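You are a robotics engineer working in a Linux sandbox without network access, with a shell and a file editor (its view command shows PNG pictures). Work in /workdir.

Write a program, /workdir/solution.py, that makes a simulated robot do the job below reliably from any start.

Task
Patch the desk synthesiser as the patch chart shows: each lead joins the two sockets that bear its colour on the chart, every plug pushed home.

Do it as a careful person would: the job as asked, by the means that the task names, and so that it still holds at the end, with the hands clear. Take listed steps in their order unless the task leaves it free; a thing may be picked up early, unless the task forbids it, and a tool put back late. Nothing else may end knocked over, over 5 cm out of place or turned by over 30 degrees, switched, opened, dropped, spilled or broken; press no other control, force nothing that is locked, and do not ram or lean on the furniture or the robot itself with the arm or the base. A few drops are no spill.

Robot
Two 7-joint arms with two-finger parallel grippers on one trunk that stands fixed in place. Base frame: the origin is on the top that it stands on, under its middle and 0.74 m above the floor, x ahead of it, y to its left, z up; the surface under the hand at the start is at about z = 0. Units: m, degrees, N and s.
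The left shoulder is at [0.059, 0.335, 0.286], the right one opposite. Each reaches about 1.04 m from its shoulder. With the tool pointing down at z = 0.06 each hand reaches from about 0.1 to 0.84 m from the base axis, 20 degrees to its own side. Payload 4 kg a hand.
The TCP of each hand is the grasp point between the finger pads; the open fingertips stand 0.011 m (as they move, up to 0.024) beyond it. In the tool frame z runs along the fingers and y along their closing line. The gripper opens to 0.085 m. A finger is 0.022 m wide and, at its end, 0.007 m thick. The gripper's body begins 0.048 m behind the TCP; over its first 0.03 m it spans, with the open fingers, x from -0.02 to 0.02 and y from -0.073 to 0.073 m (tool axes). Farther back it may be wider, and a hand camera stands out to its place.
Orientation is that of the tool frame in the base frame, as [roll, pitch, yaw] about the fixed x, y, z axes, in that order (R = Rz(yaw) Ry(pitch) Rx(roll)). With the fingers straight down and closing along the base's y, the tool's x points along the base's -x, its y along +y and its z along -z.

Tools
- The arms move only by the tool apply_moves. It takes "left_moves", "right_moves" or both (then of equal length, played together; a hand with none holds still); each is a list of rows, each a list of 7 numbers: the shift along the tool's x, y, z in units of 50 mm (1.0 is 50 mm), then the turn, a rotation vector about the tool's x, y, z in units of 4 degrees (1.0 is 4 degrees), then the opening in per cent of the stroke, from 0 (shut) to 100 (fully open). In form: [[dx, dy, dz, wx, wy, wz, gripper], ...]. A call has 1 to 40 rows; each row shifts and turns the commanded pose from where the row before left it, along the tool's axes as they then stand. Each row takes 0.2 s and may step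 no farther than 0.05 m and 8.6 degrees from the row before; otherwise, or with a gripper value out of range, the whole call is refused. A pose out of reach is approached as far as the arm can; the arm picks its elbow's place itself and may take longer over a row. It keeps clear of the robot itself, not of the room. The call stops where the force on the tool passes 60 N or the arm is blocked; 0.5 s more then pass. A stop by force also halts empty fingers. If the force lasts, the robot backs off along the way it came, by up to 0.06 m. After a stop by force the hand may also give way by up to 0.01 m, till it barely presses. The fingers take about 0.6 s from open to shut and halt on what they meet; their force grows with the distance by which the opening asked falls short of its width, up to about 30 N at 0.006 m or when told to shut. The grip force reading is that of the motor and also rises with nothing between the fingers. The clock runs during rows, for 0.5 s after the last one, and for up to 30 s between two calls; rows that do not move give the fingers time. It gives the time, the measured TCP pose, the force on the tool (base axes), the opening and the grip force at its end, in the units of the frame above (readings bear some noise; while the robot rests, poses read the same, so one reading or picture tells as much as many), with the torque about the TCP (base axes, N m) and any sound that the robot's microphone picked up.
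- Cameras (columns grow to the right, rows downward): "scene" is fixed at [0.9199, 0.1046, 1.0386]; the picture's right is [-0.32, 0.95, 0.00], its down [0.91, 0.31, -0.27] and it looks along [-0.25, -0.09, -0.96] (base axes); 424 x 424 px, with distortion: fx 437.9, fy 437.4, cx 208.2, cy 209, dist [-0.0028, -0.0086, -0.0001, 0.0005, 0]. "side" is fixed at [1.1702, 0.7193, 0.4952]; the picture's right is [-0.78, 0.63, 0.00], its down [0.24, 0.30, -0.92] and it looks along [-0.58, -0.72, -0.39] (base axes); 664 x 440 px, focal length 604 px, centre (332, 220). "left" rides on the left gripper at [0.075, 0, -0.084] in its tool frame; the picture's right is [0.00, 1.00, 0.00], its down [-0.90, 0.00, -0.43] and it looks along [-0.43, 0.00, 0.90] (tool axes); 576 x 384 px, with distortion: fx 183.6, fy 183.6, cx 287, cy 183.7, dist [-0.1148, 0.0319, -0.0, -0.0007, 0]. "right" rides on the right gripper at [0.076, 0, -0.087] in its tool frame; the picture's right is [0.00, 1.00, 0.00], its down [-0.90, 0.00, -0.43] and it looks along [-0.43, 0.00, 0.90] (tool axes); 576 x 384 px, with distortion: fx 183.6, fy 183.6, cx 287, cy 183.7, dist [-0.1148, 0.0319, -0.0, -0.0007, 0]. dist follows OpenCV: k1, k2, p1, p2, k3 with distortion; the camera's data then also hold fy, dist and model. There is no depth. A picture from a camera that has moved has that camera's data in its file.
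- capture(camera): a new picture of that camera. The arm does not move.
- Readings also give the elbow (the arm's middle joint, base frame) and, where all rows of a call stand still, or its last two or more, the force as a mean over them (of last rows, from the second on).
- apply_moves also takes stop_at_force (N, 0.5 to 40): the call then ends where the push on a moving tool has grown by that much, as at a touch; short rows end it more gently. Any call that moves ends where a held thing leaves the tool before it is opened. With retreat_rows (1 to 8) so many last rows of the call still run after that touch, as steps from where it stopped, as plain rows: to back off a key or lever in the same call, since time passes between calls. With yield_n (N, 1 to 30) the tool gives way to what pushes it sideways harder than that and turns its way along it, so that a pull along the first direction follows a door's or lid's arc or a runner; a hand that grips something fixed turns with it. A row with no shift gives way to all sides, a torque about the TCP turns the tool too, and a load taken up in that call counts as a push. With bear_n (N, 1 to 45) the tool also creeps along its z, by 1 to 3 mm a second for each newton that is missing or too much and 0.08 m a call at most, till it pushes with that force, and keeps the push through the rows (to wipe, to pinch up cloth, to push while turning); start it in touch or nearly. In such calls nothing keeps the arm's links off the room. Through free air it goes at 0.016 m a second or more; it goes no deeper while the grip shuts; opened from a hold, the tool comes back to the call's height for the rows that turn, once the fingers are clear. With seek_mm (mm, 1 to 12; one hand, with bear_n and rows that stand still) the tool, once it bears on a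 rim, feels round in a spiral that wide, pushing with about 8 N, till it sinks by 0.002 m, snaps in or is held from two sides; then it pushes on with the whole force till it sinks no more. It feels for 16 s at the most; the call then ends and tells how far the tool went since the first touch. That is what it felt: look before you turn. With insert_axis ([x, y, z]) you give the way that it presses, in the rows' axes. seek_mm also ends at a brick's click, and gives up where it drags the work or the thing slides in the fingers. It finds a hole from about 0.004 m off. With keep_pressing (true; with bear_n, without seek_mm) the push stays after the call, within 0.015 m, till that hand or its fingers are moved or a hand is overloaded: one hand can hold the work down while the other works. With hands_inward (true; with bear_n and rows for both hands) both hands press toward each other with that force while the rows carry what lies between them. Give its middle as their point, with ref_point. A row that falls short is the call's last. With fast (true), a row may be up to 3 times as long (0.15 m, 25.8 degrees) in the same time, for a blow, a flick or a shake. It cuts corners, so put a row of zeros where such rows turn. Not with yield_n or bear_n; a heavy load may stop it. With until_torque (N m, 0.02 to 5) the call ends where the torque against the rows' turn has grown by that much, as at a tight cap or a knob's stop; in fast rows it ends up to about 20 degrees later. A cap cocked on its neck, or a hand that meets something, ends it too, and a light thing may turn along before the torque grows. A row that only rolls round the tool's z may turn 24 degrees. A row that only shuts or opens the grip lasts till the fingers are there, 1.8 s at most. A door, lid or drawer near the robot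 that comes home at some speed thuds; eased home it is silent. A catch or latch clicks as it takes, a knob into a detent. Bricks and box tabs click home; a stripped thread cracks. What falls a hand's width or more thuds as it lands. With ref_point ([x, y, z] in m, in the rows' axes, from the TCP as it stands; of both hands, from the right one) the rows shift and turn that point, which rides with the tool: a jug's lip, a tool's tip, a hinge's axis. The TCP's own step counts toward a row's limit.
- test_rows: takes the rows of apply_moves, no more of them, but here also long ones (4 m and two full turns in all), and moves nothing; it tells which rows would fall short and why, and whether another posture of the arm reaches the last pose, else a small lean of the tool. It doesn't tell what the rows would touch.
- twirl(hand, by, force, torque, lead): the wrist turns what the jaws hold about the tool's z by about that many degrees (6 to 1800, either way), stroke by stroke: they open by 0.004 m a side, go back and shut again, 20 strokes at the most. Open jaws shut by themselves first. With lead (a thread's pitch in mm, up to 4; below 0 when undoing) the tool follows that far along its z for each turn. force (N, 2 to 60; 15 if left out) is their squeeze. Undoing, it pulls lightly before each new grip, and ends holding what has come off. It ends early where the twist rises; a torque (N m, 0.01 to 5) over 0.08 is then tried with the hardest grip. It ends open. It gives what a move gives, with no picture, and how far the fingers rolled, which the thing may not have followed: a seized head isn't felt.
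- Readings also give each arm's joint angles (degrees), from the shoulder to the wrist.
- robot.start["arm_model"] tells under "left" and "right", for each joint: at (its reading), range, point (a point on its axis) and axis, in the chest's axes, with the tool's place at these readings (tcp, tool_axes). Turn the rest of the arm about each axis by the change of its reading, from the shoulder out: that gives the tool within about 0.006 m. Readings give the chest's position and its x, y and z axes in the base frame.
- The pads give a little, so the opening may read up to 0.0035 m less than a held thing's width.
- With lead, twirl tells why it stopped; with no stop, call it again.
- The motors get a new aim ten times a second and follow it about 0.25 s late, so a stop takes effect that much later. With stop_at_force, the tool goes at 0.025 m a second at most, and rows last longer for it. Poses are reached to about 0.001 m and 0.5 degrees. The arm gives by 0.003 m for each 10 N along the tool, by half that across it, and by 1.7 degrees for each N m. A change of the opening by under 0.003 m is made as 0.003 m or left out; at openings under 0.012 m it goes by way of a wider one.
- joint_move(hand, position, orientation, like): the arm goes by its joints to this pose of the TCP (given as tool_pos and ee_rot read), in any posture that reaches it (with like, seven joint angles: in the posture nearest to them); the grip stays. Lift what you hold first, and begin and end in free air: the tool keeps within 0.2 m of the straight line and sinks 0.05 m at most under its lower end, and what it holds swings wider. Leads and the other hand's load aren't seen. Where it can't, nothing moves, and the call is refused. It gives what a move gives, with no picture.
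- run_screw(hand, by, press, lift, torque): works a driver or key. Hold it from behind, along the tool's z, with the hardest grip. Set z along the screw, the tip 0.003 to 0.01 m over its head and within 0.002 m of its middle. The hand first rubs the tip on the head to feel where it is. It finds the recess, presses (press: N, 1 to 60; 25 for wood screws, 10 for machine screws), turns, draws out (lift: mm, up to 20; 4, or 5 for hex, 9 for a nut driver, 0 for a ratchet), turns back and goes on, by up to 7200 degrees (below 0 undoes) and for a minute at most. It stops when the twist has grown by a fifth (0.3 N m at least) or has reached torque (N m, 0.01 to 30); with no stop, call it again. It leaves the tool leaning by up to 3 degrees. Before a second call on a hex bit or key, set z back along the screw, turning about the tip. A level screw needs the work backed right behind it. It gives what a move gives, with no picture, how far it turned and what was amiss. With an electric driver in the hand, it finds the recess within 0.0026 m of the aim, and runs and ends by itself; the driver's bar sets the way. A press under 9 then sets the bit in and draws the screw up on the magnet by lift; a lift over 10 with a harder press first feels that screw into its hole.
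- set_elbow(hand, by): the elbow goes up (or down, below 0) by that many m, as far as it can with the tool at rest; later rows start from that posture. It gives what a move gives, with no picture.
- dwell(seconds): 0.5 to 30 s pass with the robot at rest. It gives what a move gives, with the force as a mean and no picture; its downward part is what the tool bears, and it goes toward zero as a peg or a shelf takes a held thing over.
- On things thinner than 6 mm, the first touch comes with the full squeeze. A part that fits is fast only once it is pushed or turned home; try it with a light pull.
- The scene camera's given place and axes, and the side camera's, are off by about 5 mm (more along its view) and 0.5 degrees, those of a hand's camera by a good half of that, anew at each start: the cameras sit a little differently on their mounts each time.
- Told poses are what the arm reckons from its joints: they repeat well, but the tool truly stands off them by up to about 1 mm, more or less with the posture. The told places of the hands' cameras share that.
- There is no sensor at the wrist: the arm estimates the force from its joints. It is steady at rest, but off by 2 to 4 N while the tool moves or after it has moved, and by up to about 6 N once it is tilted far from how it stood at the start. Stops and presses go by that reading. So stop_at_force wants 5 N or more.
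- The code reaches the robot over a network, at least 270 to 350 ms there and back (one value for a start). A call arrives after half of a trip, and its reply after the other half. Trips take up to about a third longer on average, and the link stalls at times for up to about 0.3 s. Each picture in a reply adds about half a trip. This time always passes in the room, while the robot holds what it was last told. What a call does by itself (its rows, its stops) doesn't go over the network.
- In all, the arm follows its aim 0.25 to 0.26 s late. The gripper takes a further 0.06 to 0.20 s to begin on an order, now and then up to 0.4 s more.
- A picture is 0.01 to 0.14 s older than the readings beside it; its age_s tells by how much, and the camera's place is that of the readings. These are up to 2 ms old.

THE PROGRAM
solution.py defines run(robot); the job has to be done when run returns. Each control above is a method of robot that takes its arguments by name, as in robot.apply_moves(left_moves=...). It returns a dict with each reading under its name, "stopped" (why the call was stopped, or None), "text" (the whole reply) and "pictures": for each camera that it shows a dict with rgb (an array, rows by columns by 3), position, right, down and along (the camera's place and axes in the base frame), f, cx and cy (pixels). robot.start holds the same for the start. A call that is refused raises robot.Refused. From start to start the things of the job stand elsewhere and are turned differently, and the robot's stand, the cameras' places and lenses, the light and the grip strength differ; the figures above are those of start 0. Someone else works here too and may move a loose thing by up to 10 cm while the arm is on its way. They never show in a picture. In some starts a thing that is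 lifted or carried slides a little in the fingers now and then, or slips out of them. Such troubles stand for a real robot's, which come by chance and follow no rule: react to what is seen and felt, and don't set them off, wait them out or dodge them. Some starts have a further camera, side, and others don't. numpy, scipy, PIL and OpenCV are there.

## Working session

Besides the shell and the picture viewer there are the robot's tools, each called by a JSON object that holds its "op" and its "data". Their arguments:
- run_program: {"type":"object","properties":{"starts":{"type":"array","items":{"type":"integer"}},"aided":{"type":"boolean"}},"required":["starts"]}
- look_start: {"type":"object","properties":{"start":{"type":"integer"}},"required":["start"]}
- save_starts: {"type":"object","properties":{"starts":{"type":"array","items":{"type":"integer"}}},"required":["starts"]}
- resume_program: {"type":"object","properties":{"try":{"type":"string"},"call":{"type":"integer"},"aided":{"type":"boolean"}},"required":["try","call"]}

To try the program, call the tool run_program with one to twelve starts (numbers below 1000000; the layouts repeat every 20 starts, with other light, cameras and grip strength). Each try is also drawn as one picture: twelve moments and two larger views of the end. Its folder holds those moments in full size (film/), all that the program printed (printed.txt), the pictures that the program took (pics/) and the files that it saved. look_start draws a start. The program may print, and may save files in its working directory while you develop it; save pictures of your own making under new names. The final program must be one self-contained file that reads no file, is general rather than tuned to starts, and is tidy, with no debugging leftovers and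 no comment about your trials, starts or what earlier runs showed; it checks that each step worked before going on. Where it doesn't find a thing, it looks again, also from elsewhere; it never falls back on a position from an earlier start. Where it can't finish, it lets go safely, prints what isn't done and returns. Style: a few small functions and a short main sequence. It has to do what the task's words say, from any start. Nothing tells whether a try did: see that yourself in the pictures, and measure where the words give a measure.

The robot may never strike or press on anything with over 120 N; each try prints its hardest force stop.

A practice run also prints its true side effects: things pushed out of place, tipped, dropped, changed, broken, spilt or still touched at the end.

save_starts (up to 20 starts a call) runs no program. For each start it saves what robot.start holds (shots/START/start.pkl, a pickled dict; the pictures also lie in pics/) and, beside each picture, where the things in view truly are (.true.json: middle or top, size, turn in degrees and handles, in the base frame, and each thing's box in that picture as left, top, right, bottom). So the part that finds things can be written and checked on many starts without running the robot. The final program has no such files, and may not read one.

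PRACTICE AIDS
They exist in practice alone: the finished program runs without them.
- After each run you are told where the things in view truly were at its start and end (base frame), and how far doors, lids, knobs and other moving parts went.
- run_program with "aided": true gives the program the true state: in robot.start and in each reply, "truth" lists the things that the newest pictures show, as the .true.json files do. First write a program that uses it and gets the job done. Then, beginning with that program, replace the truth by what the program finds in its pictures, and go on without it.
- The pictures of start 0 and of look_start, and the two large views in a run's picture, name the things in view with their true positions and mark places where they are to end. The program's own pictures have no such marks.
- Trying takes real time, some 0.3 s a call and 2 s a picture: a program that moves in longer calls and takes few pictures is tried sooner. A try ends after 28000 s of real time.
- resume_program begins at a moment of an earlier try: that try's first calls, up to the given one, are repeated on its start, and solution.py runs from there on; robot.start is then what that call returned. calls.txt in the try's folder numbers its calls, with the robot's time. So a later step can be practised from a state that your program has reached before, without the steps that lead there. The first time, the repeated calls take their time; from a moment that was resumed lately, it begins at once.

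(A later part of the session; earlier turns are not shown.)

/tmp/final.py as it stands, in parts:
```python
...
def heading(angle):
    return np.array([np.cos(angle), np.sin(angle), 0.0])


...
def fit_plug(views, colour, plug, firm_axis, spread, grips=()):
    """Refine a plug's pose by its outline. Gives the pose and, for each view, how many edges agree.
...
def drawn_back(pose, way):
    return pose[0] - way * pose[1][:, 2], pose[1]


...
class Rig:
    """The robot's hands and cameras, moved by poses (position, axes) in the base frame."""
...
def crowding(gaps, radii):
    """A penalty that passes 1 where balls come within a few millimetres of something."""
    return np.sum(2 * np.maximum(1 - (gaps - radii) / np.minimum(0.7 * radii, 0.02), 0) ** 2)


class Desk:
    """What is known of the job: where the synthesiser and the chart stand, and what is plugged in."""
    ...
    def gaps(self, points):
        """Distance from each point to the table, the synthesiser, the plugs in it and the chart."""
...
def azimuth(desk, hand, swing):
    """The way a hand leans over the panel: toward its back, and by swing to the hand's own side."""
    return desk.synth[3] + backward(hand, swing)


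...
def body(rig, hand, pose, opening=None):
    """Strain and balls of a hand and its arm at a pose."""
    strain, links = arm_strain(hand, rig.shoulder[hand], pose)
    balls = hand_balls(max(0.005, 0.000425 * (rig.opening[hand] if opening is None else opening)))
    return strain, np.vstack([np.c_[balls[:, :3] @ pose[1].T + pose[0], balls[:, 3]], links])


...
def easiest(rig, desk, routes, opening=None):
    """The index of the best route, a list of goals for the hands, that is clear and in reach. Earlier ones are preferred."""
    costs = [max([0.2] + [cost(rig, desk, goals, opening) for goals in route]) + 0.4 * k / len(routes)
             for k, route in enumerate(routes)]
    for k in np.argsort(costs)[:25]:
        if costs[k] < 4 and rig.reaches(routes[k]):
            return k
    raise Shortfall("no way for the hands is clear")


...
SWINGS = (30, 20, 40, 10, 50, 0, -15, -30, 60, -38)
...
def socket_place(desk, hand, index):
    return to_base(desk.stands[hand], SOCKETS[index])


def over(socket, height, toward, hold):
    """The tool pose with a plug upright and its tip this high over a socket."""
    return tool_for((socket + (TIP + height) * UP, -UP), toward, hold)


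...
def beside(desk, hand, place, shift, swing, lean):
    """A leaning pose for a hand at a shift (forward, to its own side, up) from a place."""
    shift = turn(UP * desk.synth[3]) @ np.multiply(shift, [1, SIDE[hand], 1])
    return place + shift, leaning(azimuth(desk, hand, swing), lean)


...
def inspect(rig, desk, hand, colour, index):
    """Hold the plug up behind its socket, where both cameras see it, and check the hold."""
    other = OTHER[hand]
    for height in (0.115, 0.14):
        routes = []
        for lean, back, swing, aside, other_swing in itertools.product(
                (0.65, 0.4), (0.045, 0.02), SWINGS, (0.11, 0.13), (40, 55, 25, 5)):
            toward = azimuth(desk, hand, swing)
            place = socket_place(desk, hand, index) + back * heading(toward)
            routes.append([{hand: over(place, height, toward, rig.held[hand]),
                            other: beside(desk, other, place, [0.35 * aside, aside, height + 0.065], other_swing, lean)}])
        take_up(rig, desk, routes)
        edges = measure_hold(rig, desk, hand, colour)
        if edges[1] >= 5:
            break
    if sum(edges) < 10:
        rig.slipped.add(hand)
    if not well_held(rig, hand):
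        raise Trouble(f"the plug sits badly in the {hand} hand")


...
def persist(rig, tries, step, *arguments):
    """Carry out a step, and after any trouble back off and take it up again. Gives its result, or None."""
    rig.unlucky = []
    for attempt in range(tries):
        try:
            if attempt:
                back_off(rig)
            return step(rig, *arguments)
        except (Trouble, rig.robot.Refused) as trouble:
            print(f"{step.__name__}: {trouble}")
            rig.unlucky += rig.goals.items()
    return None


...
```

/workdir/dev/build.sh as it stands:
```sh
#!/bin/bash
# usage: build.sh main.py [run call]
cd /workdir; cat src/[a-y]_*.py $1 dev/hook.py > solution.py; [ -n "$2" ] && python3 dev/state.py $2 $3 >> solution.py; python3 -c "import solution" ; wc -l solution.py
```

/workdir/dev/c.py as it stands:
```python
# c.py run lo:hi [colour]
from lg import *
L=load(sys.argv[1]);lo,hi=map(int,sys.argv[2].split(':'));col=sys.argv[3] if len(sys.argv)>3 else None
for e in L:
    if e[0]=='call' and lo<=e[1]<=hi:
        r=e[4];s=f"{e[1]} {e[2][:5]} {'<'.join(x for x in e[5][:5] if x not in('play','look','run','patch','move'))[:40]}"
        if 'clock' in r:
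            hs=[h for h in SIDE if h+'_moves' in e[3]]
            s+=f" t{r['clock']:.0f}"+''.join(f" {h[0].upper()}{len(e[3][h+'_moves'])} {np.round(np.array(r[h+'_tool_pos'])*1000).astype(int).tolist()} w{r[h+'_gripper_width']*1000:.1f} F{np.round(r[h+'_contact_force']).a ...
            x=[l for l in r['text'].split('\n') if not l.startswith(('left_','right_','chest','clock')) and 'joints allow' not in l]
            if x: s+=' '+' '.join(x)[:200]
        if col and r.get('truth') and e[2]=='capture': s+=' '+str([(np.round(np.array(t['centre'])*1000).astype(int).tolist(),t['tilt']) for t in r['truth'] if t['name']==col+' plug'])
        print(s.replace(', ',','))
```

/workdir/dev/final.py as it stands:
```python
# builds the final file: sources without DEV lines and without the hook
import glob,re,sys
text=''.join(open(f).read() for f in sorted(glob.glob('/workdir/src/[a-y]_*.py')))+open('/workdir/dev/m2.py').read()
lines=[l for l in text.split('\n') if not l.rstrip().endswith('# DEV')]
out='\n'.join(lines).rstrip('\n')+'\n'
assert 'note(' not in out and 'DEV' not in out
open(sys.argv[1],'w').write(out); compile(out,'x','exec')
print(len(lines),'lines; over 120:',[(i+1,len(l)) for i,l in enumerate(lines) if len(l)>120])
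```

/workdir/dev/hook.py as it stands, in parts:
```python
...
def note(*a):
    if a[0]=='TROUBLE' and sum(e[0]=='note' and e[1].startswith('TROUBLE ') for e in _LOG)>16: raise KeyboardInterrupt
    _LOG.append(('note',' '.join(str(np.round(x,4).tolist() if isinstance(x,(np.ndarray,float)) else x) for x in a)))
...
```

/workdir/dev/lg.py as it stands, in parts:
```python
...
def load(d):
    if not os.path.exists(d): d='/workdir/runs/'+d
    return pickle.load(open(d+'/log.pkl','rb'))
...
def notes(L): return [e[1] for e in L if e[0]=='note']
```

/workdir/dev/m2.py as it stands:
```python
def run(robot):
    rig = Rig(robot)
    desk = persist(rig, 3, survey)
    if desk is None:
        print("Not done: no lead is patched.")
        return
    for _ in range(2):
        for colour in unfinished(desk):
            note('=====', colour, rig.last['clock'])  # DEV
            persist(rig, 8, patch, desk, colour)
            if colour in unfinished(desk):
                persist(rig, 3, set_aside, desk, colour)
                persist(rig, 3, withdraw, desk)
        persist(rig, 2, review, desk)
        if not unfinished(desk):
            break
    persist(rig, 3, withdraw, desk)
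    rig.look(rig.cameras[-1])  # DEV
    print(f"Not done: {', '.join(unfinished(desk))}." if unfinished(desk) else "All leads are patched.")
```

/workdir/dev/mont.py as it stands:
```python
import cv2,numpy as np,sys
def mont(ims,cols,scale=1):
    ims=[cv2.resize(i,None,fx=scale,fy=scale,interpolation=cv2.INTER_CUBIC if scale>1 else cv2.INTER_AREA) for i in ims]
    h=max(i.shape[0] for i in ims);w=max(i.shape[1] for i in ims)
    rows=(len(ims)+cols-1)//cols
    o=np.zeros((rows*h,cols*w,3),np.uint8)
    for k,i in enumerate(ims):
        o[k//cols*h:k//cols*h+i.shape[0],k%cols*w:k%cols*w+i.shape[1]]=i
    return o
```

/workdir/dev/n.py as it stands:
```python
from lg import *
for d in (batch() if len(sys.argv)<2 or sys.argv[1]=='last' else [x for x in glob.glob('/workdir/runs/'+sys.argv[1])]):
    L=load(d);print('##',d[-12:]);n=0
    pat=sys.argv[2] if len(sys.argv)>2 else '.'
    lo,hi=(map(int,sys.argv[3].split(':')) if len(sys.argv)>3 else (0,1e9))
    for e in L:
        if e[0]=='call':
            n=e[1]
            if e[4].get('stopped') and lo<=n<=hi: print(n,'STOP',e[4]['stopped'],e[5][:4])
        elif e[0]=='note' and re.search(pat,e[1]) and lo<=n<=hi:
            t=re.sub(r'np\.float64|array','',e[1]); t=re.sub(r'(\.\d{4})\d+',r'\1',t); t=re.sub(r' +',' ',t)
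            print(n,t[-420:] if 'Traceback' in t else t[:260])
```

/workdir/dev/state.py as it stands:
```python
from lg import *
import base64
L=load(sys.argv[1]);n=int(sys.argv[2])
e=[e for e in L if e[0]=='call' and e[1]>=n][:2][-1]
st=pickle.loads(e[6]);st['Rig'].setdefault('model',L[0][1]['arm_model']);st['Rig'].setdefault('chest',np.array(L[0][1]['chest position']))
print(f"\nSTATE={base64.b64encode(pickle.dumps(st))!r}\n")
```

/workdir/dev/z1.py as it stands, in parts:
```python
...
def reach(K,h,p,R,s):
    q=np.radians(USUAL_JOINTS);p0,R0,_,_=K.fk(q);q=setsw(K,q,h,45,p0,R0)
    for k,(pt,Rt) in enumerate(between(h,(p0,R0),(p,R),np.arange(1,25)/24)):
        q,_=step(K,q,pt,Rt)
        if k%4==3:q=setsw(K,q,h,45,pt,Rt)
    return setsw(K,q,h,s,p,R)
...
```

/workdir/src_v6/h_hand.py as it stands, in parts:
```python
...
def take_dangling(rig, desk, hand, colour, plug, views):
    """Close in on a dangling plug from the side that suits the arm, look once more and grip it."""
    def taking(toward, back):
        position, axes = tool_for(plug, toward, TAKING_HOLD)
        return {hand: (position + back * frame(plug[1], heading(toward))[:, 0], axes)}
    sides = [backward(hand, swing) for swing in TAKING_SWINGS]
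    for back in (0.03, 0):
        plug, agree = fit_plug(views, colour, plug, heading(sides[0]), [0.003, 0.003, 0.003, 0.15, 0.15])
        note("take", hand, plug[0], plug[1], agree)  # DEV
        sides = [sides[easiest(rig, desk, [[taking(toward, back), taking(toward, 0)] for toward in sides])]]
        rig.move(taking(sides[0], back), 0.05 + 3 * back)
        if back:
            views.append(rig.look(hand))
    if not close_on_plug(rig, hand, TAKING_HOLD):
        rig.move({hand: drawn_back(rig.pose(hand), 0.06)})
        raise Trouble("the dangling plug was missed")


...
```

```bash
cd /workdir && python3 - <<'E'
import sys; sys.path.insert(0,'dev'); from ed import *
sub(F,'''    """The index of the best route, a list of goals for the hands, that is clear and in reach. Earlier ones are preferred."""
''','''    """The index of the best route that is clear and in reach, earlier ones being preferred.

    A route is a list of goals, each a dict of poses by hand.
    """
''')
sub(I,'''            routes.append([{hand: over(place, height, toward, rig.held[hand]),
                            other: beside(desk, other, place, [0.35 * aside, aside, height + 0.065], other_swing, lean)}])
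''','''            watching = beside(desk, other, place, [0.35 * aside, aside, height + 0.065], other_swing, lean)
            routes.append([{hand: over(place, height, toward, rig.held[hand]), other: watching}])
''')
sub(J,'''        except (Trouble, rig.robot.Refused) as trouble:''','''        except (Trouble, ValueError, rig.robot.Refused) as trouble:''')
E
python3 dev/final.py /tmp/final.py; python3 - <<'E'
import ast,re,collections
s=open('/tmp/final.py').read(); t=ast.parse(s)
uses=collections.Counter(n.id for n in ast.walk(t) if isinstance(n,ast.Name) and isinstance(n.ctx,ast.Load))
uses.update(n.attr for n in ast.walk(t) if isinstance(n,ast.Attribute) and isinstance(n.ctx,ast.Load))
for n in ast.walk(t):
    if isinstance(n,(ast.FunctionDef,ast.ClassDef)) and not uses[n.name]: print('unused def',n.name)
    if isinstance(n,(ast.Import,ast.ImportFrom)):
        for a in n.names:
            if not uses[a.asname or a.name]: print('unused import',a.name)
    if isinstance(n,ast.Attribute) and isinstance(n.ctx,ast.Store) and not uses[n.attr]: print('unused attr',n.attr)
for n in t.body:
    if isinstance(n,ast.Assign):
        for m in ast.walk(n):
            if isinstance(m,ast.Name) and isinstance(m.ctx,ast.Store) and not uses[m.id]: print('unused const',m.id)
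for f in ast.walk(t):
    if isinstance(f,ast.FunctionDef):
        ld={n.id for n in ast.walk(f) if isinstance(n,ast.Name) and isinstance(n.ctx,ast.Load)}
        st={n.id for n in ast.walk(f) if isinstance(n,ast.Name) and isinstance(n.ctx,ast.Store)}|{a.arg for a in f.args.args}
        if st-ld-{'_','self'}: print('unused local',f.name,st-ld-{'_','self'})
        if f.end_lineno-f.lineno>24: print('long',f.name,f.end_lineno-f.lineno+1)
print([l.strip() for l in s.split('\n') if l.strip().startswith('#') and '---' not in l])
E
dev/build.sh dev/m2.py
```

```text
1585 lines; over 120: []
unused def run
unused def __init__
unused def __init__
unused def __init__
long search_plugs 26
unused local take_dangling {'agree'}
["# The synthesiser's own frame: x toward its front, origin under the middle socket.", '# Along a plug from its centre: the tip of the pin and the front of the barrel.', "# Where a plug's colour shows and where it doesn't: (along, across, weight).", "# The elbows are kept swung outward from their highest place, away from each other and from the joints' ends.", '# The leads that are in stand as arches; a hand at this height passes over them.', '# A plug goes in with the hand leaning, so that its cable passes clear of the hand.', '# The hands come to a socket along their fingers, from behind, which combs the arches forward out of the way.', '# Two hands that hold one lead keep within this of each other, or they would kink it.']
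1651 solution.py
```

```bash
cd /workdir && python3 - <<'E'
import sys; sys.path.insert(0,'dev'); from ed import *
sub(H,'''        plug, agree = fit_plug(views, colour, plug, heading(sides[0]), [0.003, 0.003, 0.003, 0.15, 0.15])
        note("take", hand, plug[0], plug[1], agree)  # DEV
''','''        plug, _ = fit_plug(views, colour, plug, heading(sides[0]), [0.003, 0.003, 0.003, 0.15, 0.15])
        note("take", hand, plug[0], plug[1], _)  # DEV
''')
E
dev/build.sh dev/m2.py
```

```text
1651 solution.py
```

{"op": "run_program", "data": {"starts": [115,62,72,57,99,81]}}

```text
start 115: the program ran to its end; ended at 1542 s after 859 calls; force stops 0; side effects: none; picture: runs/035_start115/film.png
truly, at the start (base frame, m): red patch lead middle [0.124, -0.19, 0.002]; red plug middle [0.215, -0.185, 0.005], turned 115.0 degrees; red plug middle [0.202, -0.142, 0.005], turned 108.0 degrees; yellow patch lead middle [0.753, 0.055, 0.002]; yellow plug middle [0.689, -0.011, 0.005], turned 130.0 degrees; yellow plug middle [0.666, 0.027, 0.005], turned 126.0 degrees; blue patch lead middle [0.217, -0.269, 0.002]; blue plug middle [0.296, -0.224, 0.005], turned -51.0 degrees; blue plug middle [0.265, -0.192, 0.005], turned 137.0 degrees; green patch lead middle [0.569, 0.256, 0.002]; green plug middle [0.55, 0.167, 0.005], turned 156.0 degrees; green plug middle [0.51, 0.186, 0.005], turned -110.0 degrees; orange patch lead middle [0.252, -0.365, 0.002]; orange plug middle [0.327, -0.314, 0.005], turned 142.0 degrees; orange plug middle [0.295, -0.285, 0.005], turned 140.0 degrees; purple patch lead middle [0.678, 0.173, 0.002]
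truly, at the end (base frame, m): red patch lead middle [0.436, -0.189, 0.073]; red plug middle [0.401, -0.189, 0.063], turned -63.0 degrees; red plug middle [0.441, -0.152, 0.063], turned -10.0 degrees; yellow patch lead middle [0.753, 0.055, 0.002]; yellow plug middle [0.689, -0.011, 0.005], turned 130.0 degrees; yellow plug middle [0.666, 0.027, 0.005], turned 126.0 degrees; blue patch lead middle [0.442, -0.078, 0.084]; blue plug middle [0.413, -0.122, 0.063], turned -56.0 degrees; blue plug middle [0.466, -0.017, 0.063], turned -19.0 degrees; green patch lead middle [0.521, -0.049, 0.109]; green plug middle [0.454, -0.084, 0.063], turned -95.0 degrees; green plug middle [0.507, 0.02, 0.063], turned 123.0 degrees; orange patch lead middle [0.172, -0.298, 0.003]; orange plug middle [0.251, -0.336, 0.005], turned 82.0 degrees; orange plug middle [0.262, -0.308, 0.006], turned -142.0 degrees; purple patch lead middle [0.563, -0.055, 0.091]
patch: no way for the hands is clear
patch: a hand did not get where it was sent
patch: a hand did not get where it was sent
patch: a hand did not get where it was sent
patch: a hand did not get where it was sent
patch: a hand did not get where it was sent
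patch: a hand did not get where it was sent
patch: a hand did not get where it was sent
patch: a hand did not get where it was sent
set_aside: no way for the hands is clear
set_aside: no way for the hands is clear
set_aside: no way for the hands is clear
patch: no way for the hands is clear
patch: a hand did not get where it was sent
patch: a hand did not get where it was sent
patch: a hand did not get where it was sent
patch: a hand did not get where it was sent
patch: a hand did not get where it was sent
                                      ^^^^^^^^^^^^^^^^^^^^^^^
KeyboardInterrupt

start 62: the program ran to its end; ended at 1320 s after 705 calls; force stops 0; side effects: none; picture: runs/035_start62/film.png
truly, at the start (base frame, m): red patch lead middle [0.482, -0.243, 0.002]; red plug middle [0.49, -0.152, 0.005], turned -163.0 degrees; red plug middle [0.446, -0.159, 0.005], turned -170.0 degrees; yellow patch lead middle [0.679, 0.243, 0.002]; yellow plug middle [0.708, 0.156, 0.005], turned -167.0 degrees; yellow plug middle [0.664, 0.152, 0.005], turned -172.0 degrees; blue patch lead middle [0.568, -0.224, 0.002]; blue plug middle [0.581, -0.134, 0.005], turned 1.0 degrees; blue plug middle [0.537, -0.139, 0.005], turned -171.0 degrees; green patch lead middle [0.463, 0.377, 0.002]; green plug middle [0.479, 0.287, 0.005], turned 179.0 degrees; green plug middle [0.435, 0.29, 0.005], turned -101.0 degrees; orange patch lead middle [0.652, -0.243, 0.002]; orange plug middle [0.698, -0.164, 0.005], turned 167.0 degrees; orange plug middle [0.656, -0.152, 0.005], turned 165.0 degrees; purple patch lead middle [0.531, 0.379, 0.002]
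truly, at the end (base frame, m): red patch lead middle [0.609, 0.0, 0.147]; red plug middle [0.599, -0.038, 0.063], turned 39.0 degrees; red plug middle [0.597, 0.018, 0.063], turned 145.0 degrees; yellow patch lead middle [0.544, 0.012, 0.146]; yellow plug middle [0.512, 0.069, 0.063], turned 179.0 degrees; yellow plug middle [0.558, -0.039, 0.063], turned -12.0 degrees; blue patch lead middle [0.536, 0.077, 0.145]; blue plug middle [0.555, 0.016, 0.063], turned 46.0 degrees; blue plug middle [0.51, 0.124, 0.063], turned -163.0 degrees; green patch lead middle [0.538, 0.125, 0.144]; green plug middle [0.508, 0.179, 0.063], turned -170.0 degrees; green plug middle [0.553, 0.071, 0.063], turned 31.0 degrees; orange patch lead middle [0.612, 0.112, 0.125]; orange plug middle [0.551, 0.126, 0.063], turned -84.0 degrees; orange plug middle [0.594, 0.072, 0.063], turned 20.0 degrees; purple patch lead middle [0.584, 0.161, 0.147]
All leads are patched.

start 72: the program ran to its end; ended at 1494 s after 793 calls; force stops 0; side effects: none; picture: runs/035_start72/film.png
truly, at the start (base frame, m): red patch lead middle [0.435, -0.296, 0.002]; red plug middle [0.44, -0.205, 0.005], turned -161.0 degrees; red plug middle [0.397, -0.213, 0.005], turned -168.0 degrees; yellow patch lead middle [0.626, 0.305, 0.004]; yellow plug middle [0.647, 0.212, 0.005], turned 3.0 degrees; yellow plug middle [0.611, 0.222, 0.005], turned 7.0 degrees; blue patch lead middle [0.522, -0.275, 0.002]; blue plug middle [0.562, -0.193, 0.005], turned -17.0 degrees; blue plug middle [0.519, -0.184, 0.005], turned 172.0 degrees; green patch lead middle [0.473, 0.305, 0.002]; green plug middle [0.486, 0.215, 0.005], turned 177.0 degrees; green plug middle [0.443, 0.219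, 0.005], turned -89.0 degrees; orange patch lead middle [0.641, -0.289, 0.002]; orange plug middle [0.7, -0.219, 0.005], turned 158.0 degrees; orange plug middle [0.66, -0.2, 0.005], turned 156.0 degrees; purple patch lead middle [0.577, 0.305, 0.004]
truly, at the end (base frame, m): red patch lead middle [0.602, -0.064, 0.147]; red plug middle [0.592, -0.102, 0.063], turned 32.0 degrees; red plug middle [0.593, -0.047, 0.063], turned 179.0 degrees; yellow patch lead middle [0.55, -0.04, 0.142]; yellow plug middle [0.512, 0.01, 0.063], turned -6.0 degrees; yellow plug middle [0.551, -0.101, 0.063], turned -27.0 degrees; blue patch lead middle [0.544, 0.019, 0.143]; blue plug middle [0.552, -0.046, 0.063], turned 33.0 degrees; blue plug middle [0.514, 0.065, 0.063], turned -170.0 degrees; green patch lead middle [0.564, 0.074, 0.134]; green plug middle [0.553, 0.009, 0.063], turned -52.0 degrees; green plug middle [0.514, 0.12, 0.063], turned -169.0 degrees; orange patch lead middle [0.575, 0.053, 0.143]; orange plug middle [0.594, 0.008, 0.063], turned 23.0 degrees; orange plug middle [0.554, 0.064, 0.063], turned 179.0 degrees; purple patch lead middle [0.574, 0.081, 0.149]
patch: the pin does not find its socket
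patch: the plug sits badly in the left hand
All leads are patched.

start 57: the program ran to its end; ended at 1512 s after 763 calls; force stops 0; side effects: none; picture: runs/035_start57/film.png
truly, at the start (base frame, m): red patch lead middle [0.499, -0.232, 0.002]; red plug middle [0.485, -0.14, 0.005], turned -155.0 degrees; red plug middle [0.446, -0.16, 0.005], turned -156.0 degrees; yellow patch lead middle [0.682, 0.353, 0.002]; yellow plug middle [0.681, 0.262, 0.005], turned 174.0 degrees; yellow plug middle [0.638, 0.273, 0.005], turned 169.0 degrees; blue patch lead middle [0.582, -0.257, 0.005]; blue plug middle [0.595, -0.174, 0.006], turned -166.0 degrees; blue plug middle [0.568, -0.169, 0.005], turned -169.0 degrees; green patch lead middle [0.325, 0.346, 0.002]; green plug middle [0.395, 0.287, 0.005], turned -142.0 degrees; green plug middle [0.359, 0.261, 0.005], turned -48.0 degrees; orange patch lead middle [0.629, -0.264, 0.002]; orange plug middle [0.677, -0.186, 0.005], turned -21.0 degrees; orange plug middle [0.635, -0.173, 0.005], turned 164.0 degrees; purple patch lead middle [0.508, 0.357, 0.002]
truly, at the end (base frame, m): red patch lead middle [0.601, -0.015, 0.147]; red plug middle [0.586, -0.051, 0.063], turned 34.0 degrees; red plug middle [0.592, 0.004, 0.063], turned 143.0 degrees; yellow patch lead middle [0.566, 0.016, 0.13]; yellow plug middle [0.546, -0.047, 0.063], turned -72.0 degrees; yellow plug middle [0.515, 0.066, 0.063], turned 174.0 degrees; blue patch lead middle [0.56, 0.075, 0.137]; blue plug middle [0.52, 0.121, 0.063], turned 15.0 degrees; blue plug middle [0.551, 0.008, 0.063], turned -137.0 degrees; green patch lead middle [0.558, 0.127, 0.142]; green plug middle [0.525, 0.175, 0.063],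 turned 29.0 degrees; green plug middle [0.556, 0.062, 0.063], turned 12.0 degrees; orange patch lead middle [0.588, 0.101, 0.146]; orange plug middle [0.597, 0.058, 0.063], turned 34.0 degrees; orange plug middle [0.561, 0.117, 0.063], turned -171.0 degrees; purple patch lead middle [0.592, 0.138, 0.149]
All leads are patched.

start 99: the program ran to its end; ended at 1615 s after 877 calls; force stops 0; side effects: none; picture: runs/035_start99/film.png
truly, at the start (base frame, m): red patch lead middle [0.387, -0.286, 0.002]; red plug middle [0.433, -0.208, 0.005], turned 172.0 degrees; red plug middle [0.391, -0.195, 0.005], turned 165.0 degrees; yellow patch lead middle [0.632, 0.232, 0.002]; yellow plug middle [0.651, 0.143, 0.005], turned -174.0 degrees; yellow plug middle [0.607, 0.144, 0.005], turned -178.0 degrees; blue patch lead middle [0.533, -0.286, 0.002]; blue plug middle [0.525, -0.195, 0.005], turned 14.0 degrees; blue plug middle [0.483, -0.21, 0.005], turned -157.0 degrees; green patch lead middle [0.434, 0.336, 0.002]; green plug middle [0.43, 0.245, 0.005], turned 166.0 degrees; green plug middle [0.388, 0.258, 0.005], turned -100.0 degrees; orange patch lead middle [0.654, -0.22, 0.002]; orange plug middle [0.641, -0.13, 0.005], turned -154.0 degrees; orange plug middle [0.6, -0.147, 0.005], turned -156.0 degrees; purple patch lead middle [0.587, 0.332, 0.002]
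truly, at the end (base frame, m): red patch lead middle [0.568, -0.069, 0.101]; red plug middle [0.525, -0.044, 0.063], turned -90.0 degrees; red plug middle [0.525, -0.099, 0.063], turned 154.0 degrees; yellow patch lead middle [0.478, -0.041, 0.143]; yellow plug middle [0.443, 0.011, 0.063], turned -152.0 degrees; yellow plug middle [0.485, -0.099, 0.063], turned -29.0 degrees; blue patch lead middle [0.466, 0.014, 0.143]; blue plug middle [0.484, -0.044, 0.063], turned 2.0 degrees; blue plug middle [0.443, 0.066, 0.063], turned -129.0 degrees; green patch lead middle [0.472, 0.067, 0.144]; green plug middle [0.443, 0.121, 0.063], turned -159.0 degrees; green plug middle [0.484, 0.011, 0.063], turned 8.0 degrees; orange patch lead middle [0.545, 0.054, 0.123]; orange plug middle [0.484, 0.066, 0.063], turned -73.0 degrees; orange plug middle [0.525, 0.011, 0.063], turned 20.0 degrees; purple patch lead middle [0.541, 0.124, 0.112]
patch: no way for the hands is clear
patch: no way for the hands is clear
patch: the plug sits badly in the left hand
All leads are patched.

start 81: the program ran to its end; ended at 1482 s after 790 calls; force stops 0; side effects: none; picture: runs/035_start81/film.png
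truly, at the start (base frame, m): red patch lead middle [0.467, -0.232, 0.003]; red plug middle [0.479, -0.141, 0.005], turned 5.0 degrees; red plug middle [0.434, -0.148, 0.005], turned 6.0 degrees; yellow patch lead middle [0.679, 0.367, 0.002]; yellow plug middle [0.661, 0.278, 0.005], turned 163.0 degrees; yellow plug middle [0.621, 0.296, 0.005], turned 158.0 degrees; blue patch lead middle [0.516, -0.268, 0.004]; blue plug middle [0.563, -0.186, 0.005], turned 163.0 degrees; blue plug middle [0.521, -0.18, 0.005], turned 161.0 degrees; green patch lead middle [0.428, 0.355, 0.002]; green plug middle [0.466, 0.272, 0.005], turned -167.0 degrees; green plug middle [0.423, 0.264, 0.005], turned -73.0 degrees; orange patch lead middle [0.7, -0.226, 0.002]; orange plug middle [0.695, -0.135, 0.005], turned -159.0 degrees; orange plug middle [0.653, -0.148, 0.005], turned -161.0 degrees; purple patch lead middle [0.546, 0.353, 0.002]
truly, at the end (base frame, m): red patch lead middle [0.655, -0.005, 0.146]; red plug middle [0.641, -0.04, 0.063], turned 52.0 degrees; red plug middle [0.64, 0.015, 0.063], turned 122.0 degrees; yellow patch lead middle [0.594, 0.008, 0.09]; yellow plug middle [0.599, -0.041, 0.063], turned -44.0 degrees; yellow plug middle [0.556, 0.068, 0.063], turned -10.0 degrees; blue patch lead middle [0.561, 0.06, 0.086]; blue plug middle [0.598, 0.014, 0.063], turned 19.0 degrees; blue plug middle [0.555, 0.123, 0.063], turned 34.0 degrees; green patch lead middle [0.583, 0.123, 0.145]; green plug middle [0.553, 0.178, 0.063], turned -171.0 degrees; green plug middle [0.597, 0.069, 0.063], turned 36.0 degrees; orange patch lead middle [0.659, 0.111, 0.118]; orange plug middle [0.596, 0.124, 0.063], turned -95.0 degrees; orange plug middle [0.638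, 0.07, 0.063], turned 21.0 degrees; purple patch lead middle [0.656, 0.177, 0.11]
patch: the dangling plug was missed
All leads are patched.
```

```bash
cd /workdir; python3 dev/n.py 035_start115 '=====|TROUBLE|settle|spot|best|pinch|dangling' | cut -c1-170 | head -70; python3 dev/n.py 035_start99 'TROUBLE|=====|settle|snag' | cut -c1-170
```

```text
## 035_start115
62 ===== purple 105.8
68 best 1.0 2
71 pinch purple left [0.5977, 0.1336, 0.005] [-0.7506, -0.6608, 0.0001] [19] 90 0 -0.0017
77 spot left 0.7413 (8, 2)
86 dangling 0.9453 [0.009, -0.015, -0.009] [-0.0895, -0.155, -0.9838]
94 spot right 0.7161 (9, 0)
112 dangling 0.8547 [-0.003, 0.009, -0.024] [-0.1089, 0.335, -0.9359]
165 settle left [5.6, 22.0, 42.2, 77.8, 165.5, -85.5, -50.3]
191 ===== red 334.1
208 best 2.4 2
222 pinch red left [0.2013, -0.1431, 0.005] [0.9549, 0.297, -0.0001] [22] -90 0 0.001
228 spot left 1.1434 (9, 2)
239 dangling 0.9158 [0.006, -0.015, -0.003] [0.0, 0.0, -1.0]
248 spot right 0.7161 (9, 0)
266 dangling 0.9128 [-0.048, 0.033, -0.006] [0.5203, 0.405, -0.7518]
276 dangling 0.9087 [0.0, 0.0, 0.0] [0.6237, 0.2141, -0.7518]
279 TROUBLE patch no way for the hands is clear 492.6
279 spot right 0.7161 (9, 0)
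298 dangling 0.8987 [-0.048, 0.033, -0.006] [0.6237, 0.2141, -0.7518]
319 dangling 0.8916 [0.0, 0.003, 0.003] [0.1619, 0.6392, -0.7518]
410 ===== orange 701.8
428 best 4.2174 2
437 pinch orange left [0.2937, -0.2851, 0.005] [0.6784, 0.7347, -0.0001] [19] -90 0 0.0003
444 spot left 1.1224 (9, 2)
447 TROUBLE patch a hand did not get where it was sent 783.5
447 spot left 1.1224 (9, 2)
449 TROUBLE patch a hand did not get where it was sent 792.1
449 spot left 1.1224 (9, 2)
451 TROUBLE patch a hand did not get where it was sent 794.6
451 spot left 1.1224 (9, 2)
453 TROUBLE patch a hand did not get where it was sent 797.2
453 spot left 1.1224 (9, 2)
455 TROUBLE patch a hand did not get where it was sent 799.8
455 spot left 1.1224 (9, 2)
457 TROUBLE patch a hand did not get where it was sent 808.3
457 spot left 1.1224 (9, 2)
459 TROUBLE patch a hand did not get where it was sent 816.5
459 spot left 1.1224 (9, 2)
460 TROUBLE patch a hand did not get where it was sent 818.2
460 TROUBLE set_aside no way for the hands is clear 818.2
460 TROUBLE set_aside no way for the hands is clear 818.2
460 TROUBLE set_aside no way for the hands is clear 818.2
467 ===== green 838.4
472 best 0.0 2
478 pinch green left [0.511, 0.1875, 0.005] [-0.4412, -0.8974, -0.0003] [20] 40 0 0.0018
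484 spot left 0.7544 (9, 0)
494 dangling 0.9669 [-0.003, 0.003, -0.009] [0.0, 0.0, -1.0]
570 ===== blue 1022.3
586 best 2.4 2
597 pinch blue left [0.2647, -0.1932, 0.005] [0.7204, 0.6936, -0.0001] [21] -90 0 0.0018
603 spot left 1.1375 (9, 2)
613 dangling 0.9853 [0.003, -0.018, 0.0] [0.0895, -0.155, -0.9838]
622 spot right 0.7161 (9, 0)
642 dangling 0.9813 [-0.039, 0.033, -0.006] [0.659, 0.4235, -0.6216]
651 dangling 0.9916 [0.0, 0.0, -0.003] [0.5203, 0.405, -0.7518]
657 TROUBLE patch no way for the hands is clear 1174.2
657 spot right 0.7161 (9, 0)
676 dangling 0.9854 [-0.039, 0.033, -0.009] [0.6237, 0.2141, -0.7518]
690 dangling 0.9746 [0.0, 0.0, 0.0] [0.5203, 0.405, -0.7518]
774 ===== yellow 1363.8
787 best 4.147 2
791 TROUBLE patch a hand did not get where it was sent 1399.8
800 best 5.3226 2
809 TROUBLE patch a hand did not get where it was sent 1439.5
825 best 5.5003 2
829 TROUBLE patch a hand did not get where it was sent 1479.5
837 best 5.947 2
841 TROUBLE patch a hand did not get where it was sent 1504.7
856 best 6.4186 2
## /035_start99
52 ===== purple 86.2
158 ===== red 274.4
294 ===== orange 525.0
399 ===== green 728.0
512 ===== blue 942.8
569 TROUBLE patch no way for the hands is clear 1060.0
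601 TROUBLE patch no way for the hands is clear 1089.9
626 TROUBLE patch the plug sits badly in the left hand 1137.0
738 ===== yellow 1324.9
```

```bash
cd /workdir && python3 dev/c.py 035_start115 410:470 none q | grep -v -E "captu|test_" | cut -c1-290 | head -48
```

```text
411 apply feel_to<lift_clear<travel<park<pick_up t707 R20 [375,-170,271] w25.2 F[0,1,2] q[3,33,-82,116,61,96,36]
412 set_e trim<feel_to<lift_clear<travel<park t708
413 apply glide<travel<park t710 R6 [410,-280,294] w25.2 F[1,1,1] q[-36,43,-111,115,62,99,42]
414 set_e trim<glide<travel<park t712
415 apply glide<travel<park t714 R5 [436,-363,311] w25.2 F[0,2,1] q[-57,44,-110,106,57,94,57]
416 set_e trim<glide<travel<park t715
417 apply glide<travel<park t717 R7 [480,-499,340] w25.2 F[0,2,0] q[-62,46,-91,75,47,101,76]
418 set_e trim<glide<travel<park t719
421 apply glide<travel<visit t722 R6 [387,-452,311] w25.2 F[-1,1,1] q[-70,25,-79,95,28,86,61]
422 set_e trim<glide<travel<visit t724
423 apply glide<travel<visit t725 R5 [305,-411,286] w25.2 F[0,0,1] q[-80,25,-97,110,29,85,29]
424 set_e trim<glide<travel<visit t727
425 apply glide<travel<visit t728 R4 [256,-386,270] w25.2 F[0,-2,0] q[-81,28,-108,118,30,87,4]
426 set_e trim<glide<travel<visit t730
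427 apply glide<travel<visit t732 R4 [258,-386,211] w25.2 F[0,0,0] q[-69,38,-101,126,38,83,-9]
429 apply feel_to<lift_clear<travel<park<pinch t737 R20 [258,-386,270] w25.2 F[0,-1,1] q[-74,36,-110,118,33,93,-5]
430 apply glide<travel<park t739 R5 [332,-424,295] w25.2 F[1,1,0] q[-70,46,-109,106,42,102,15]
431 set_e trim<glide<travel<park t740
432 apply glide<travel<park t742 R6 [425,-471,322] w25.2 F[0,1,1] q[-66,47,-100,88,48,103,52]
433 set_e trim<glide<travel<park t744
434 apply glide<travel<park t746 R4 [480,-500,340] w25.2 F[0,1,1] q[-62,42,-85,75,42,98,80]
435 apply glide<travel<pinch t752 L26 [294,-285,269] w25.2 F[-1,2,2] q[62,61,-50,21,44,105,51]
436 apply glide<travel<pinch t754 L7 [292,-287,59] w25.2 F[0,1,0] q[53,70,-51,50,48,76,39]
438 apply glide<pinch<pick_up t756 L4 [292,-287,32] w25.2 F[0,2,1] q[53,72,-50,51,49,74,41]
439 apply glide<pinch<pick_up t758 L4 [292,-287,24] w25.2 F[-1,0,1] q[53,72,-50,51,49,74,42]
440 dwell wait<pinch<pick_up<take_both t759
441 apply grip<close_on_plug<pinch<pick_up t760 L1 [292,-287,24] w9.7 F[-1,0,1] q[53,72,-50,51,49,74,42]
442 apply glide<pinch<pick_up t762 L4 [292,-286,44] w9.7 F[0,0,0] q[53,71,-50,50,48,75,42]
443 apply feel_to<lift_clear<pinch<pick_up<take_bo t773 L20 [291,-286,299] w9.7 F[0,1,0] q[68,63,-48,5,46,114,61]
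444 set_e trim<feel_to<lift_clear<pinch<pick_up t774
445 apply glide<travel<carry t776 L4 [291,-285,304] w9.7 F[1,1,0] q[69,64,-47,1,46,116,63]
446 apply glide<travel<carry t782 L5 [290,-287,320] w9.7 F[1,0,0] q[70,63,-56,1,56,115,62] left hand out of reach,approached as far as the arm can: row 2 (row 2: joint 3,4,5,6 at its end (1 is at the shoulder); short by 0.012 m and 2.0 degrees)
447 set_e trim<glide<travel<carry t784
448 apply glide<travel<carry t791 L5 [291,-288,338] w9.7 F[0,0,0] q[69,61,-48,1,47,115,63] left hand out of reach,approached as far as the arm can: row 2 (row 2: joint 4,6 at its end (1 is at the shoulder); short by 0.013 m and 2.0 degrees)
449 set_e trim<glide<travel<carry t792
450 apply glide<travel<carry t794 L4 [291,-286,341] w9.7 F[0,1,0] q[69,61,-48,1,47,115,63] left hand out of reach,approached as far as the arm can: row 1 (row 1: joint 4 at its end (1 is at the shoulder); short by 0.008 m and 0.0 degrees)
451 set_e trim<glide<travel<carry t795
452 apply glide<travel<carry t796 L4 [291,-286,342] w9.7 F[0,0,0] q[69,61,-48,1,47,115,63] left hand out of reach,approached as far as the arm can: row 1 (row 1: joint 4 at its end (1 is at the shoulder); short by 0.008 m and 0.0 degrees)
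453 set_e trim<glide<travel<carry t797
454 apply glide<travel<carry t799 L4 [291,-285,345] w9.7 F[0,0,0] q[69,60,-48,1,47,115,63] left hand out of reach,approached as far as the arm can: row 1 (row 1: joint 4 at its end (1 is at the shoulder); short by 0.008 m and 0.0 degrees)
455 set_e trim<glide<travel<carry t800
456 apply glide<travel<carry t807 L4 [290,-285,363] w9.7 F[-1,0,1] q[69,59,-42,1,42,115,63] left hand out of reach,approached as far as the arm can: row 2 (row 2: joint 4,6 at its end (1 is at the shoulder); short by 0.014 m and 2.0 degrees)
457 set_e trim<glide<travel<carry t808
458 apply glide<travel<carry t816 L4 [290,-284,376] w9.7 F[0,1,0] q[69,58,-37,1,37,115,63] left hand out of reach,approached as far as the arm can: row 2 (row 2: joint 4,6 at its end (1 is at the shoulder); short by 0.01 m and 1.0 degrees)
459 set_e trim<glide<travel<carry t816
460 apply glide<travel<carry t818 L4 [290,-282,380] w9.7 F[0,0,0] q[69,57,-37,1,37,115,63] left hand out of reach,approached as far as the arm can: row 2 (row 2: joint 4 at its end (1 is at the shoulder); short by 0.011 m and 0.0 degrees)
461 apply grip<let_go<withdraw<persist t820 L1 [290,-282,380] w25.9 F[0,0,0] q[69,57,-37,1,37,115,63] heard: thud
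462 apply glide<let_go<withdraw t826 L4 [289,-281,396] w25.9 F[0,0,0] q[69,56,-31,1,31,115,63] left hand out of reach,approached as far as the arm can: row 3 (row 3: joint 4,6 at its end (1 is at the shoulder); short by 0.014 m and 1.0 degrees)
```

```bash
cd /workdir && python3 dev/c.py 035_start115 774:812 none q | grep -v -E "captu" | cut -c1-290; python3 dev/n.py 035_start99 'spot|dangling|take|formation|TROUBLE' 540:625 | cut -c1-150
```

```text
775 apply feel_to<lift_clear<travel<park<pick_up t1369 R20 [381,-105,270] w25.2 F[2,2,2] q[13,35,-78,112,66,95,41]
776 set_e trim<feel_to<lift_clear<travel<park t1370
777 apply glide<travel<park t1373 R8 [422,-270,299] w25.2 F[2,1,2] q[-39,44,-112,113,62,96,47]
778 set_e trim<glide<travel<park t1374
779 apply glide<travel<park t1376 R6 [451,-385,319] w25.2 F[1,1,1] q[-60,47,-109,99,55,95,62]
780 set_e trim<glide<travel<park t1378
781 apply glide<travel<park t1380 R6 [480,-500,340] w25.2 F[0,1,1] q[-62,43,-86,75,43,98,80]
783 test_ reaches<easiest<visit<look_down<pick_up
784 apply glide<travel<visit t1385 L16 [690,88,270] w25.2 F[0,1,0] q[20,67,-54,2,53,112,85]
785 set_e trim<glide<travel<visit t1386
786 apply glide<travel<visit t1388 L5 [690,87,119] w25.2 F[0,0,0] q[7,70,-61,39,56,88,67]
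788 apply feel_to<lift_clear<travel<pinch<pick_up t1396 L20 [690,87,269] w25.2 F[-1,0,2] q[21,67,-58,1,58,112,85]
789 set_e trim<feel_to<lift_clear<travel<pinch t1397
790 apply glide<travel<pinch t1399 L9 [686,77,270] w25.2 F[0,0,2] q[22,67,-58,2,57,112,92] left hand out of reach,approached as far as the arm can: row 3 (row 3: joint 4 at its end (1 is at the shoulder); short by 0.005 m and 3.0 degrees)
791 set_e trim<glide<travel<pinch t1400
792 apply glide<travel<park t1401 L4 [660,130,278] w25.2 F[-1,1,2] q[4,58,-63,34,50,102,77]
793 apply glide<travel<park t1406 L14 [480,500,339] w25.2 F[0,1,1] q[-62,38,-78,75,38,95,84]
795 test_ reaches<easiest<visit<look_down<pick_up
796 apply glide<travel<visit t1411 L16 [690,88,272] w25.2 F[-1,2,0] q[21,67,-55,1,54,112,85]
797 set_e trim<glide<travel<visit t1412
798 apply glide<travel<visit t1415 L5 [690,86,120] w25.2 F[0,0,2] q[7,71,-63,38,58,90,67]
799 set_e trim<glide<travel<visit t1416
801 apply feel_to<lift_clear<travel<pinch<pick_up t1424 L20 [689,87,269] w25.2 F[0,0,1] q[21,67,-49,1,49,112,86]
802 set_e trim<feel_to<lift_clear<travel<pinch t1425
803 apply glide<travel<pinch t1427 L4 [688,85,269] w25.2 F[0,0,0] q[21,67,-49,1,48,112,79]
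804 apply glide<travel<pinch t1429 L4 [688,82,269] w25.2 F[1,0,1] q[21,67,-49,1,48,112,74]
805 apply glide<travel<pinch t1430 L4 [686,79,269] w25.2 F[0,0,1] q[21,67,-48,2,48,112,68]
806 apply glide<travel<pinch t1432 L4 [686,78,270] w25.2 F[0,0,1] q[22,67,-48,1,48,112,63]
807 apply glide<travel<pinch t1434 L4 [685,75,269] w25.2 F[-1,1,1] q[22,67,-48,1,47,112,58]
808 apply glide<travel<pinch t1438 L21 [679,58,269] w25.2 F[1,0,1] q[24,67,-77,1,76,112,13] left hand out of reach,approached as far as the arm can: row 10 (row 10: joint 3,4,5 at its end (1 is at the shoulder); short by 0.005 m and 8.0 degrees)
809 set_e trim<glide<travel<pinch t1440
810 apply glide<travel<park t1441 L4 [662,95,276] w25.2 F[0,0,1] q[9,64,-82,29,70,108,3]
811 set_e trim<glide<travel<park t1443
812 apply glide<travel<park t1447 L15 [479,500,342] w25.2 F[1,0,2] q[-62,44,-89,75,45,100,78]
## /035_start99
543 dangling 0.9405 [-0.003, -0.03, -0.003] [-0.0895, -0.155, -0.9838]
543 take left [0.4413, -0.2798, 0.1579] [-0.0288, -0.1655, -0.9858] [20, 21]
543 formation 0.2 0 6
547 take left [0.4414, -0.2784, 0.1593] [-0.0181, -0.1901, -0.9816] [19, 19, 20]
547 formation 0.2 0 1
550 formation 0.34 7 20
552 formation 0.2 0 20
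556 formation 0.23 24 320
561 formation 0.25 41 320
569 formation 4.25 707 792
569 formation 4.26 711 792
569 formation 4.26 712 792
569 formation 4.26 709 792
569 formation 4.26 713 792
569 formation 4.26 714 792
569 formation 4.26 715 792
569 formation 4.26 716 792
569 formation 4.26 717 792
569 formation 4.26 719 792
569 formation 4.28 718 792
569 formation 4.34 705 792
569 formation 4.35 710 792
569 formation 4.39 708 792
569 formation 4.73 704 792
569 formation 4.74 706 792
569 formation 5.28 754 792
569 formation 7.11 790 792
569 formation 8.11 306 792
569 formation 8.34 342 792
569 formation 8.88 340 792
569 formation 9.11 788 792
569 formation 10.48 341 792
569 formation 10.71 789 792
569 formation 12.93 750 792
569 TROUBLE patch no way for the hands is clear 1060.0
569 formation 0.2 0 20
574 formation 0.23 24 320
580 formation 0.41 132 320
587 formation 3.6 739 824
588 formation 3.6 743 824
589 formation 3.6 744 824
590 formation 3.6 741 824
591 formation 3.6 745 824
592 formation 3.6 746 824
593 formation 3.6 747 824
594 formation 3.6 748 824
595 formation 3.6 749 824
596 formation 3.61 751 824
597 formation 3.63 750 824
598 formation 3.69 737 824
599 formation 3.7 742 824
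600 formation 3.74 740 824
601 formation 4.08 736 824
601 formation 4.08 738 824
601 formation 5.02 786 824
601 formation 5.05 322 824
601 formation 7.05 358 824
601 formation 7.28 822 824
601 formation 9.26 674 824
601 formation 9.27 708 824
601 formation 9.28 698 824
601 formation 9.28 709 824
601 formation 9.28 720 824
601 TROUBLE patch no way for the hands is clear 1089.9
601 formation 0.2 0 20
604 formation 0.23 24 320
610 formation 0.84 61 320
619 formation 1.15 134 320
```

```bash
cd /workdir && python3 dev/n.py 035_start99 'hold|pinch|spot' 512:700 | cut -c1-150; cat > dev/y7.py <<'E'
from lg import *
class R: pass
def at(run,n):
    L=load(run); r=R(); r.start=dict(L[0][1]); r.start['pictures']={c:dict(p,rgb=cv2.imdecode(p['rgb'],1)) for c,p in r.start['pictures'].items()}
    rig=Rig(r); calls=[e for e in L if e[0]=='call']; rig.last=[e for e in calls if e[1]<=n and 'clock' in e[4]][-1][4]
    st=pickle.loads([e for e in calls if e[1]==n+1][0][6]); desk=Desk.__new__(Desk); vars(desk).update(st['Desk']); vars(rig).update({k:v for k,v in st['Rig'].items() if k!='first'})
    return rig,desk
if __name__=='__main__':
    rig,desk=at('035_start99',569); rig.unlucky=[]; hand='left'; hold=rig.held[hand]; print(hold,desk.seated)
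    s=socket_place(desk,hand,3)
    for swing in sorted(SWINGS)+[-45]:
        pose=over(s,0.015,azimuth(desk,hand,swing),hold); out=[]
        for g in (drawn_back(pose,0.07),drawn_back(pose,0.04),drawn_back(pose,-0.015),(np.r_[drawn_back(pose,0.035)[0][:2],0.19],pose[1])):
            strain,b=body(rig,hand,g); out.append((round(strain,1),round(crowding(desk.gaps(b[:,:3]),b[:,3]),1)))
        print(swing,[tuple(map(float,o)) for o in out])
E
python3 dev/y7.py; python3 - <<'E'
import sys; sys.path.insert(0,'/workdir/dev')
from lg import *
L=load('035_start99')
for e in L:
    if e[0]=='call' and 588<=e[1]<=590: print(e[4]['text'][:400])
E
```

```text
## /035_start99
528 pinch blue right [0.525, -0.1955, 0.005] [-0.3311, 0.9436, 0.0001] [24] 40 0 0.0003
534 spot right 0.4 (0, 0)
561 hold right 0.3 [12, 12] [-19.3, 42.2, 40.1] [-20.1, 41.3, 39.9]
569 hold left 0.5 [6, 8] [-13.6, 43.7, 44.0] [-8.7, 42.7, 53.7]
580 hold right 1.5 [16, 13] [-20.1, 41.3, 39.9] [-19.6, 41.4, 40.8]
587 hold left 1.3 [7, 7] [-8.7, 42.7, 53.7] [-9.4, 43.2, 52.2]
610 hold right 1.3 [15, 12] [-19.6, 41.4, 40.8] [-19.6, 41.4, 40.6]
619 hold left 0.3 [11, 2] [-9.4, 43.2, 52.2] [-8.1, 44.1, 54.5]
626 hold left -0.2 [8, 3] [-8.1, 44.1, 54.5] [-5.2, 42.3, 57.3]
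626 spot right 0.4 (0, 0)
664 hold right 1.3 [14, 12] [-19.6, 41.4, 40.6] [-20.1, 41.5, 39.9]
673 hold left 1.0 [10, 4] [-13.6, 43.7, 44.0] [-14.2, 44.1, 42.7]
680 hold left 0.5 [9, 7] [-14.2, 44.1, 42.7] [-11.1, 43.3, 48.1]
(array([0.0006, 0.    , 0.0235]), array([ 0.806, -0.   ,  0.592])) {4, 7, 8, 9, 10, 11, 12, 13}
-38 [(0.7, 7.3), (0.5, 3.6), (0.3, 1.1), (0.8, 0.0)]
-30 [(0.5, 25.2), (0.3, 16.7), (0.2, 8.4), (0.6, 0.0)]
-15 [(0.2, 59.8), (0.2, 49.9), (0.1, 30.3), (0.2, 0.4)]
0 [(48.3, 67.7), (1.0, 64.0), (0.6, 40.7), (0.7, 0.9)]
10 [(50.4, 63.8), (51.2, 57.0), (52.9, 35.5), (55.6, 0.6)]
20 [(54.0, 49.2), (55.1, 39.5), (56.8, 22.6), (59.5, 0.1)]
30 [(59.6, 23.3), (60.8, 15.0), (61.8, 9.1), (64.2, 0.0)]
40 [(67.0, 4.2), (67.3, 1.5), (3.3, 2.3), (68.8, 0.0)]
50 [(5.0, 0.0), (4.2, 0.0), (2.6, 2.7), (72.4, 0.0)]
60 [(2.8, 0.0), (2.5, 0.0), (1.6, 2.3), (1.9, 0.0)]
-45 [(0.9, 1.0), (0.7, 0.2), (0.4, 0.2), (1.1, 0.0)]
left hand would fall short: row 8 (row 8: joint 4 at its end (1 is at the shoulder); short by 0.006 m and 4.0 degrees; another posture of the arm reaches the last pose)
left hand would fall short: row 8 (row 8: joint 4 at its end (1 is at the shoulder); short by 0.006 m and 4.0 degrees; another posture of the arm reaches the last pose)
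left hand would fall short: row 8 (row 8: joint 4 at its end (1 is at the shoulder); short by 0.006 m and 4.0 degrees; another posture of the arm reaches the last pose)
```

```bash
cd /workdir && cat > dev/v3.py <<'E'
from lg import *
import collections
rows=[]
for run in sorted(glob.glob('runs/03[0345]_*')):
    last={};cur=None;col=None
    for t in notes(load(run)):
        if t.startswith('====='): col=t.split()[1]
        m=re.match(r'hold (\w+) \S+ (\[.*?\]) (\[.*?\]) (\[.*?\])',t)
        if m: last[m[1]]=(eval(m[2]),eval(m[3]),eval(m[4]))
        if t.startswith('aim'):
            h=t.split()[1]; cur=[last[h][2][2],0,0,sum(last[h][0]),col,h]; rows.append(cur)
        if t.startswith('probe'): cur[1]+=1
        if t.startswith('TROUBLE') and ('pin' in t or 'snap' in t): cur[2]=1
for lo,hi in ((28,38),(38,41),(41,44),(44,46),(46,48),(48,50),(50,52),(52,55)):
    r=np.array([x[:4] for x in rows if lo<=x[0]<hi]); 
    if len(r): print(lo,hi,len(r),'probes %.1f'%r[:,1].mean(),'troubles',int(r[:,2].sum()),'edges %.0f'%r[:,3].mean())
print([(x[0],x[1],x[2],x[4][0],x[5][0]) for x in rows if x[0]>=50 or x[2]])
E
python3 dev/v3.py
```

```text
28 38 1 probes 3.0 troubles 0 edges 15
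38 41 56 probes 1.3 troubles 1 edges 29
41 44 77 probes 1.6 troubles 1 edges 26
44 46 44 probes 1.5 troubles 1 edges 23
46 48 49 probes 1.4 troubles 1 edges 23
48 50 36 probes 1.6 troubles 0 edges 23
50 52 14 probes 1.4 troubles 0 edges 24
52 55 1 probes 6.0 troubles 1 edges 17
[(50.2, 1, 0, 'b', 'l'), (51.0, 3, 0, 'p', 'r'), (50.4, 1, 0, 'r', 'l'), (51.8, 1, 0, 'b', 'l'), (50.8, 1, 0, 'r', 'l'), (50.6, 1, 0, 'p', 'r'), (51.5, 2, 0, 'r', 'l'), (38.7, 11, 1, 'g', 'l'), (45.3, 14, 1, 'g', 'r'), (52.0, 6, 1, 'b', 'l'), (50.5, 1, 0, 'b', 'l'), (50.0, 2, 0, 'g', 'r'), (51.2, 2, 0, 'b', 'l'), (51.8, 1, 0, 'b', 'l'), (46.3, 1, 1, 'g', 'r'), (50.3, 1, 0, 'b', 'r'), (50.0, 1, 0, 'y', 'r'), (42.6, 14, 1, 'r', 'l'), (50.0, 1, 0, 'r', 'l')]
```

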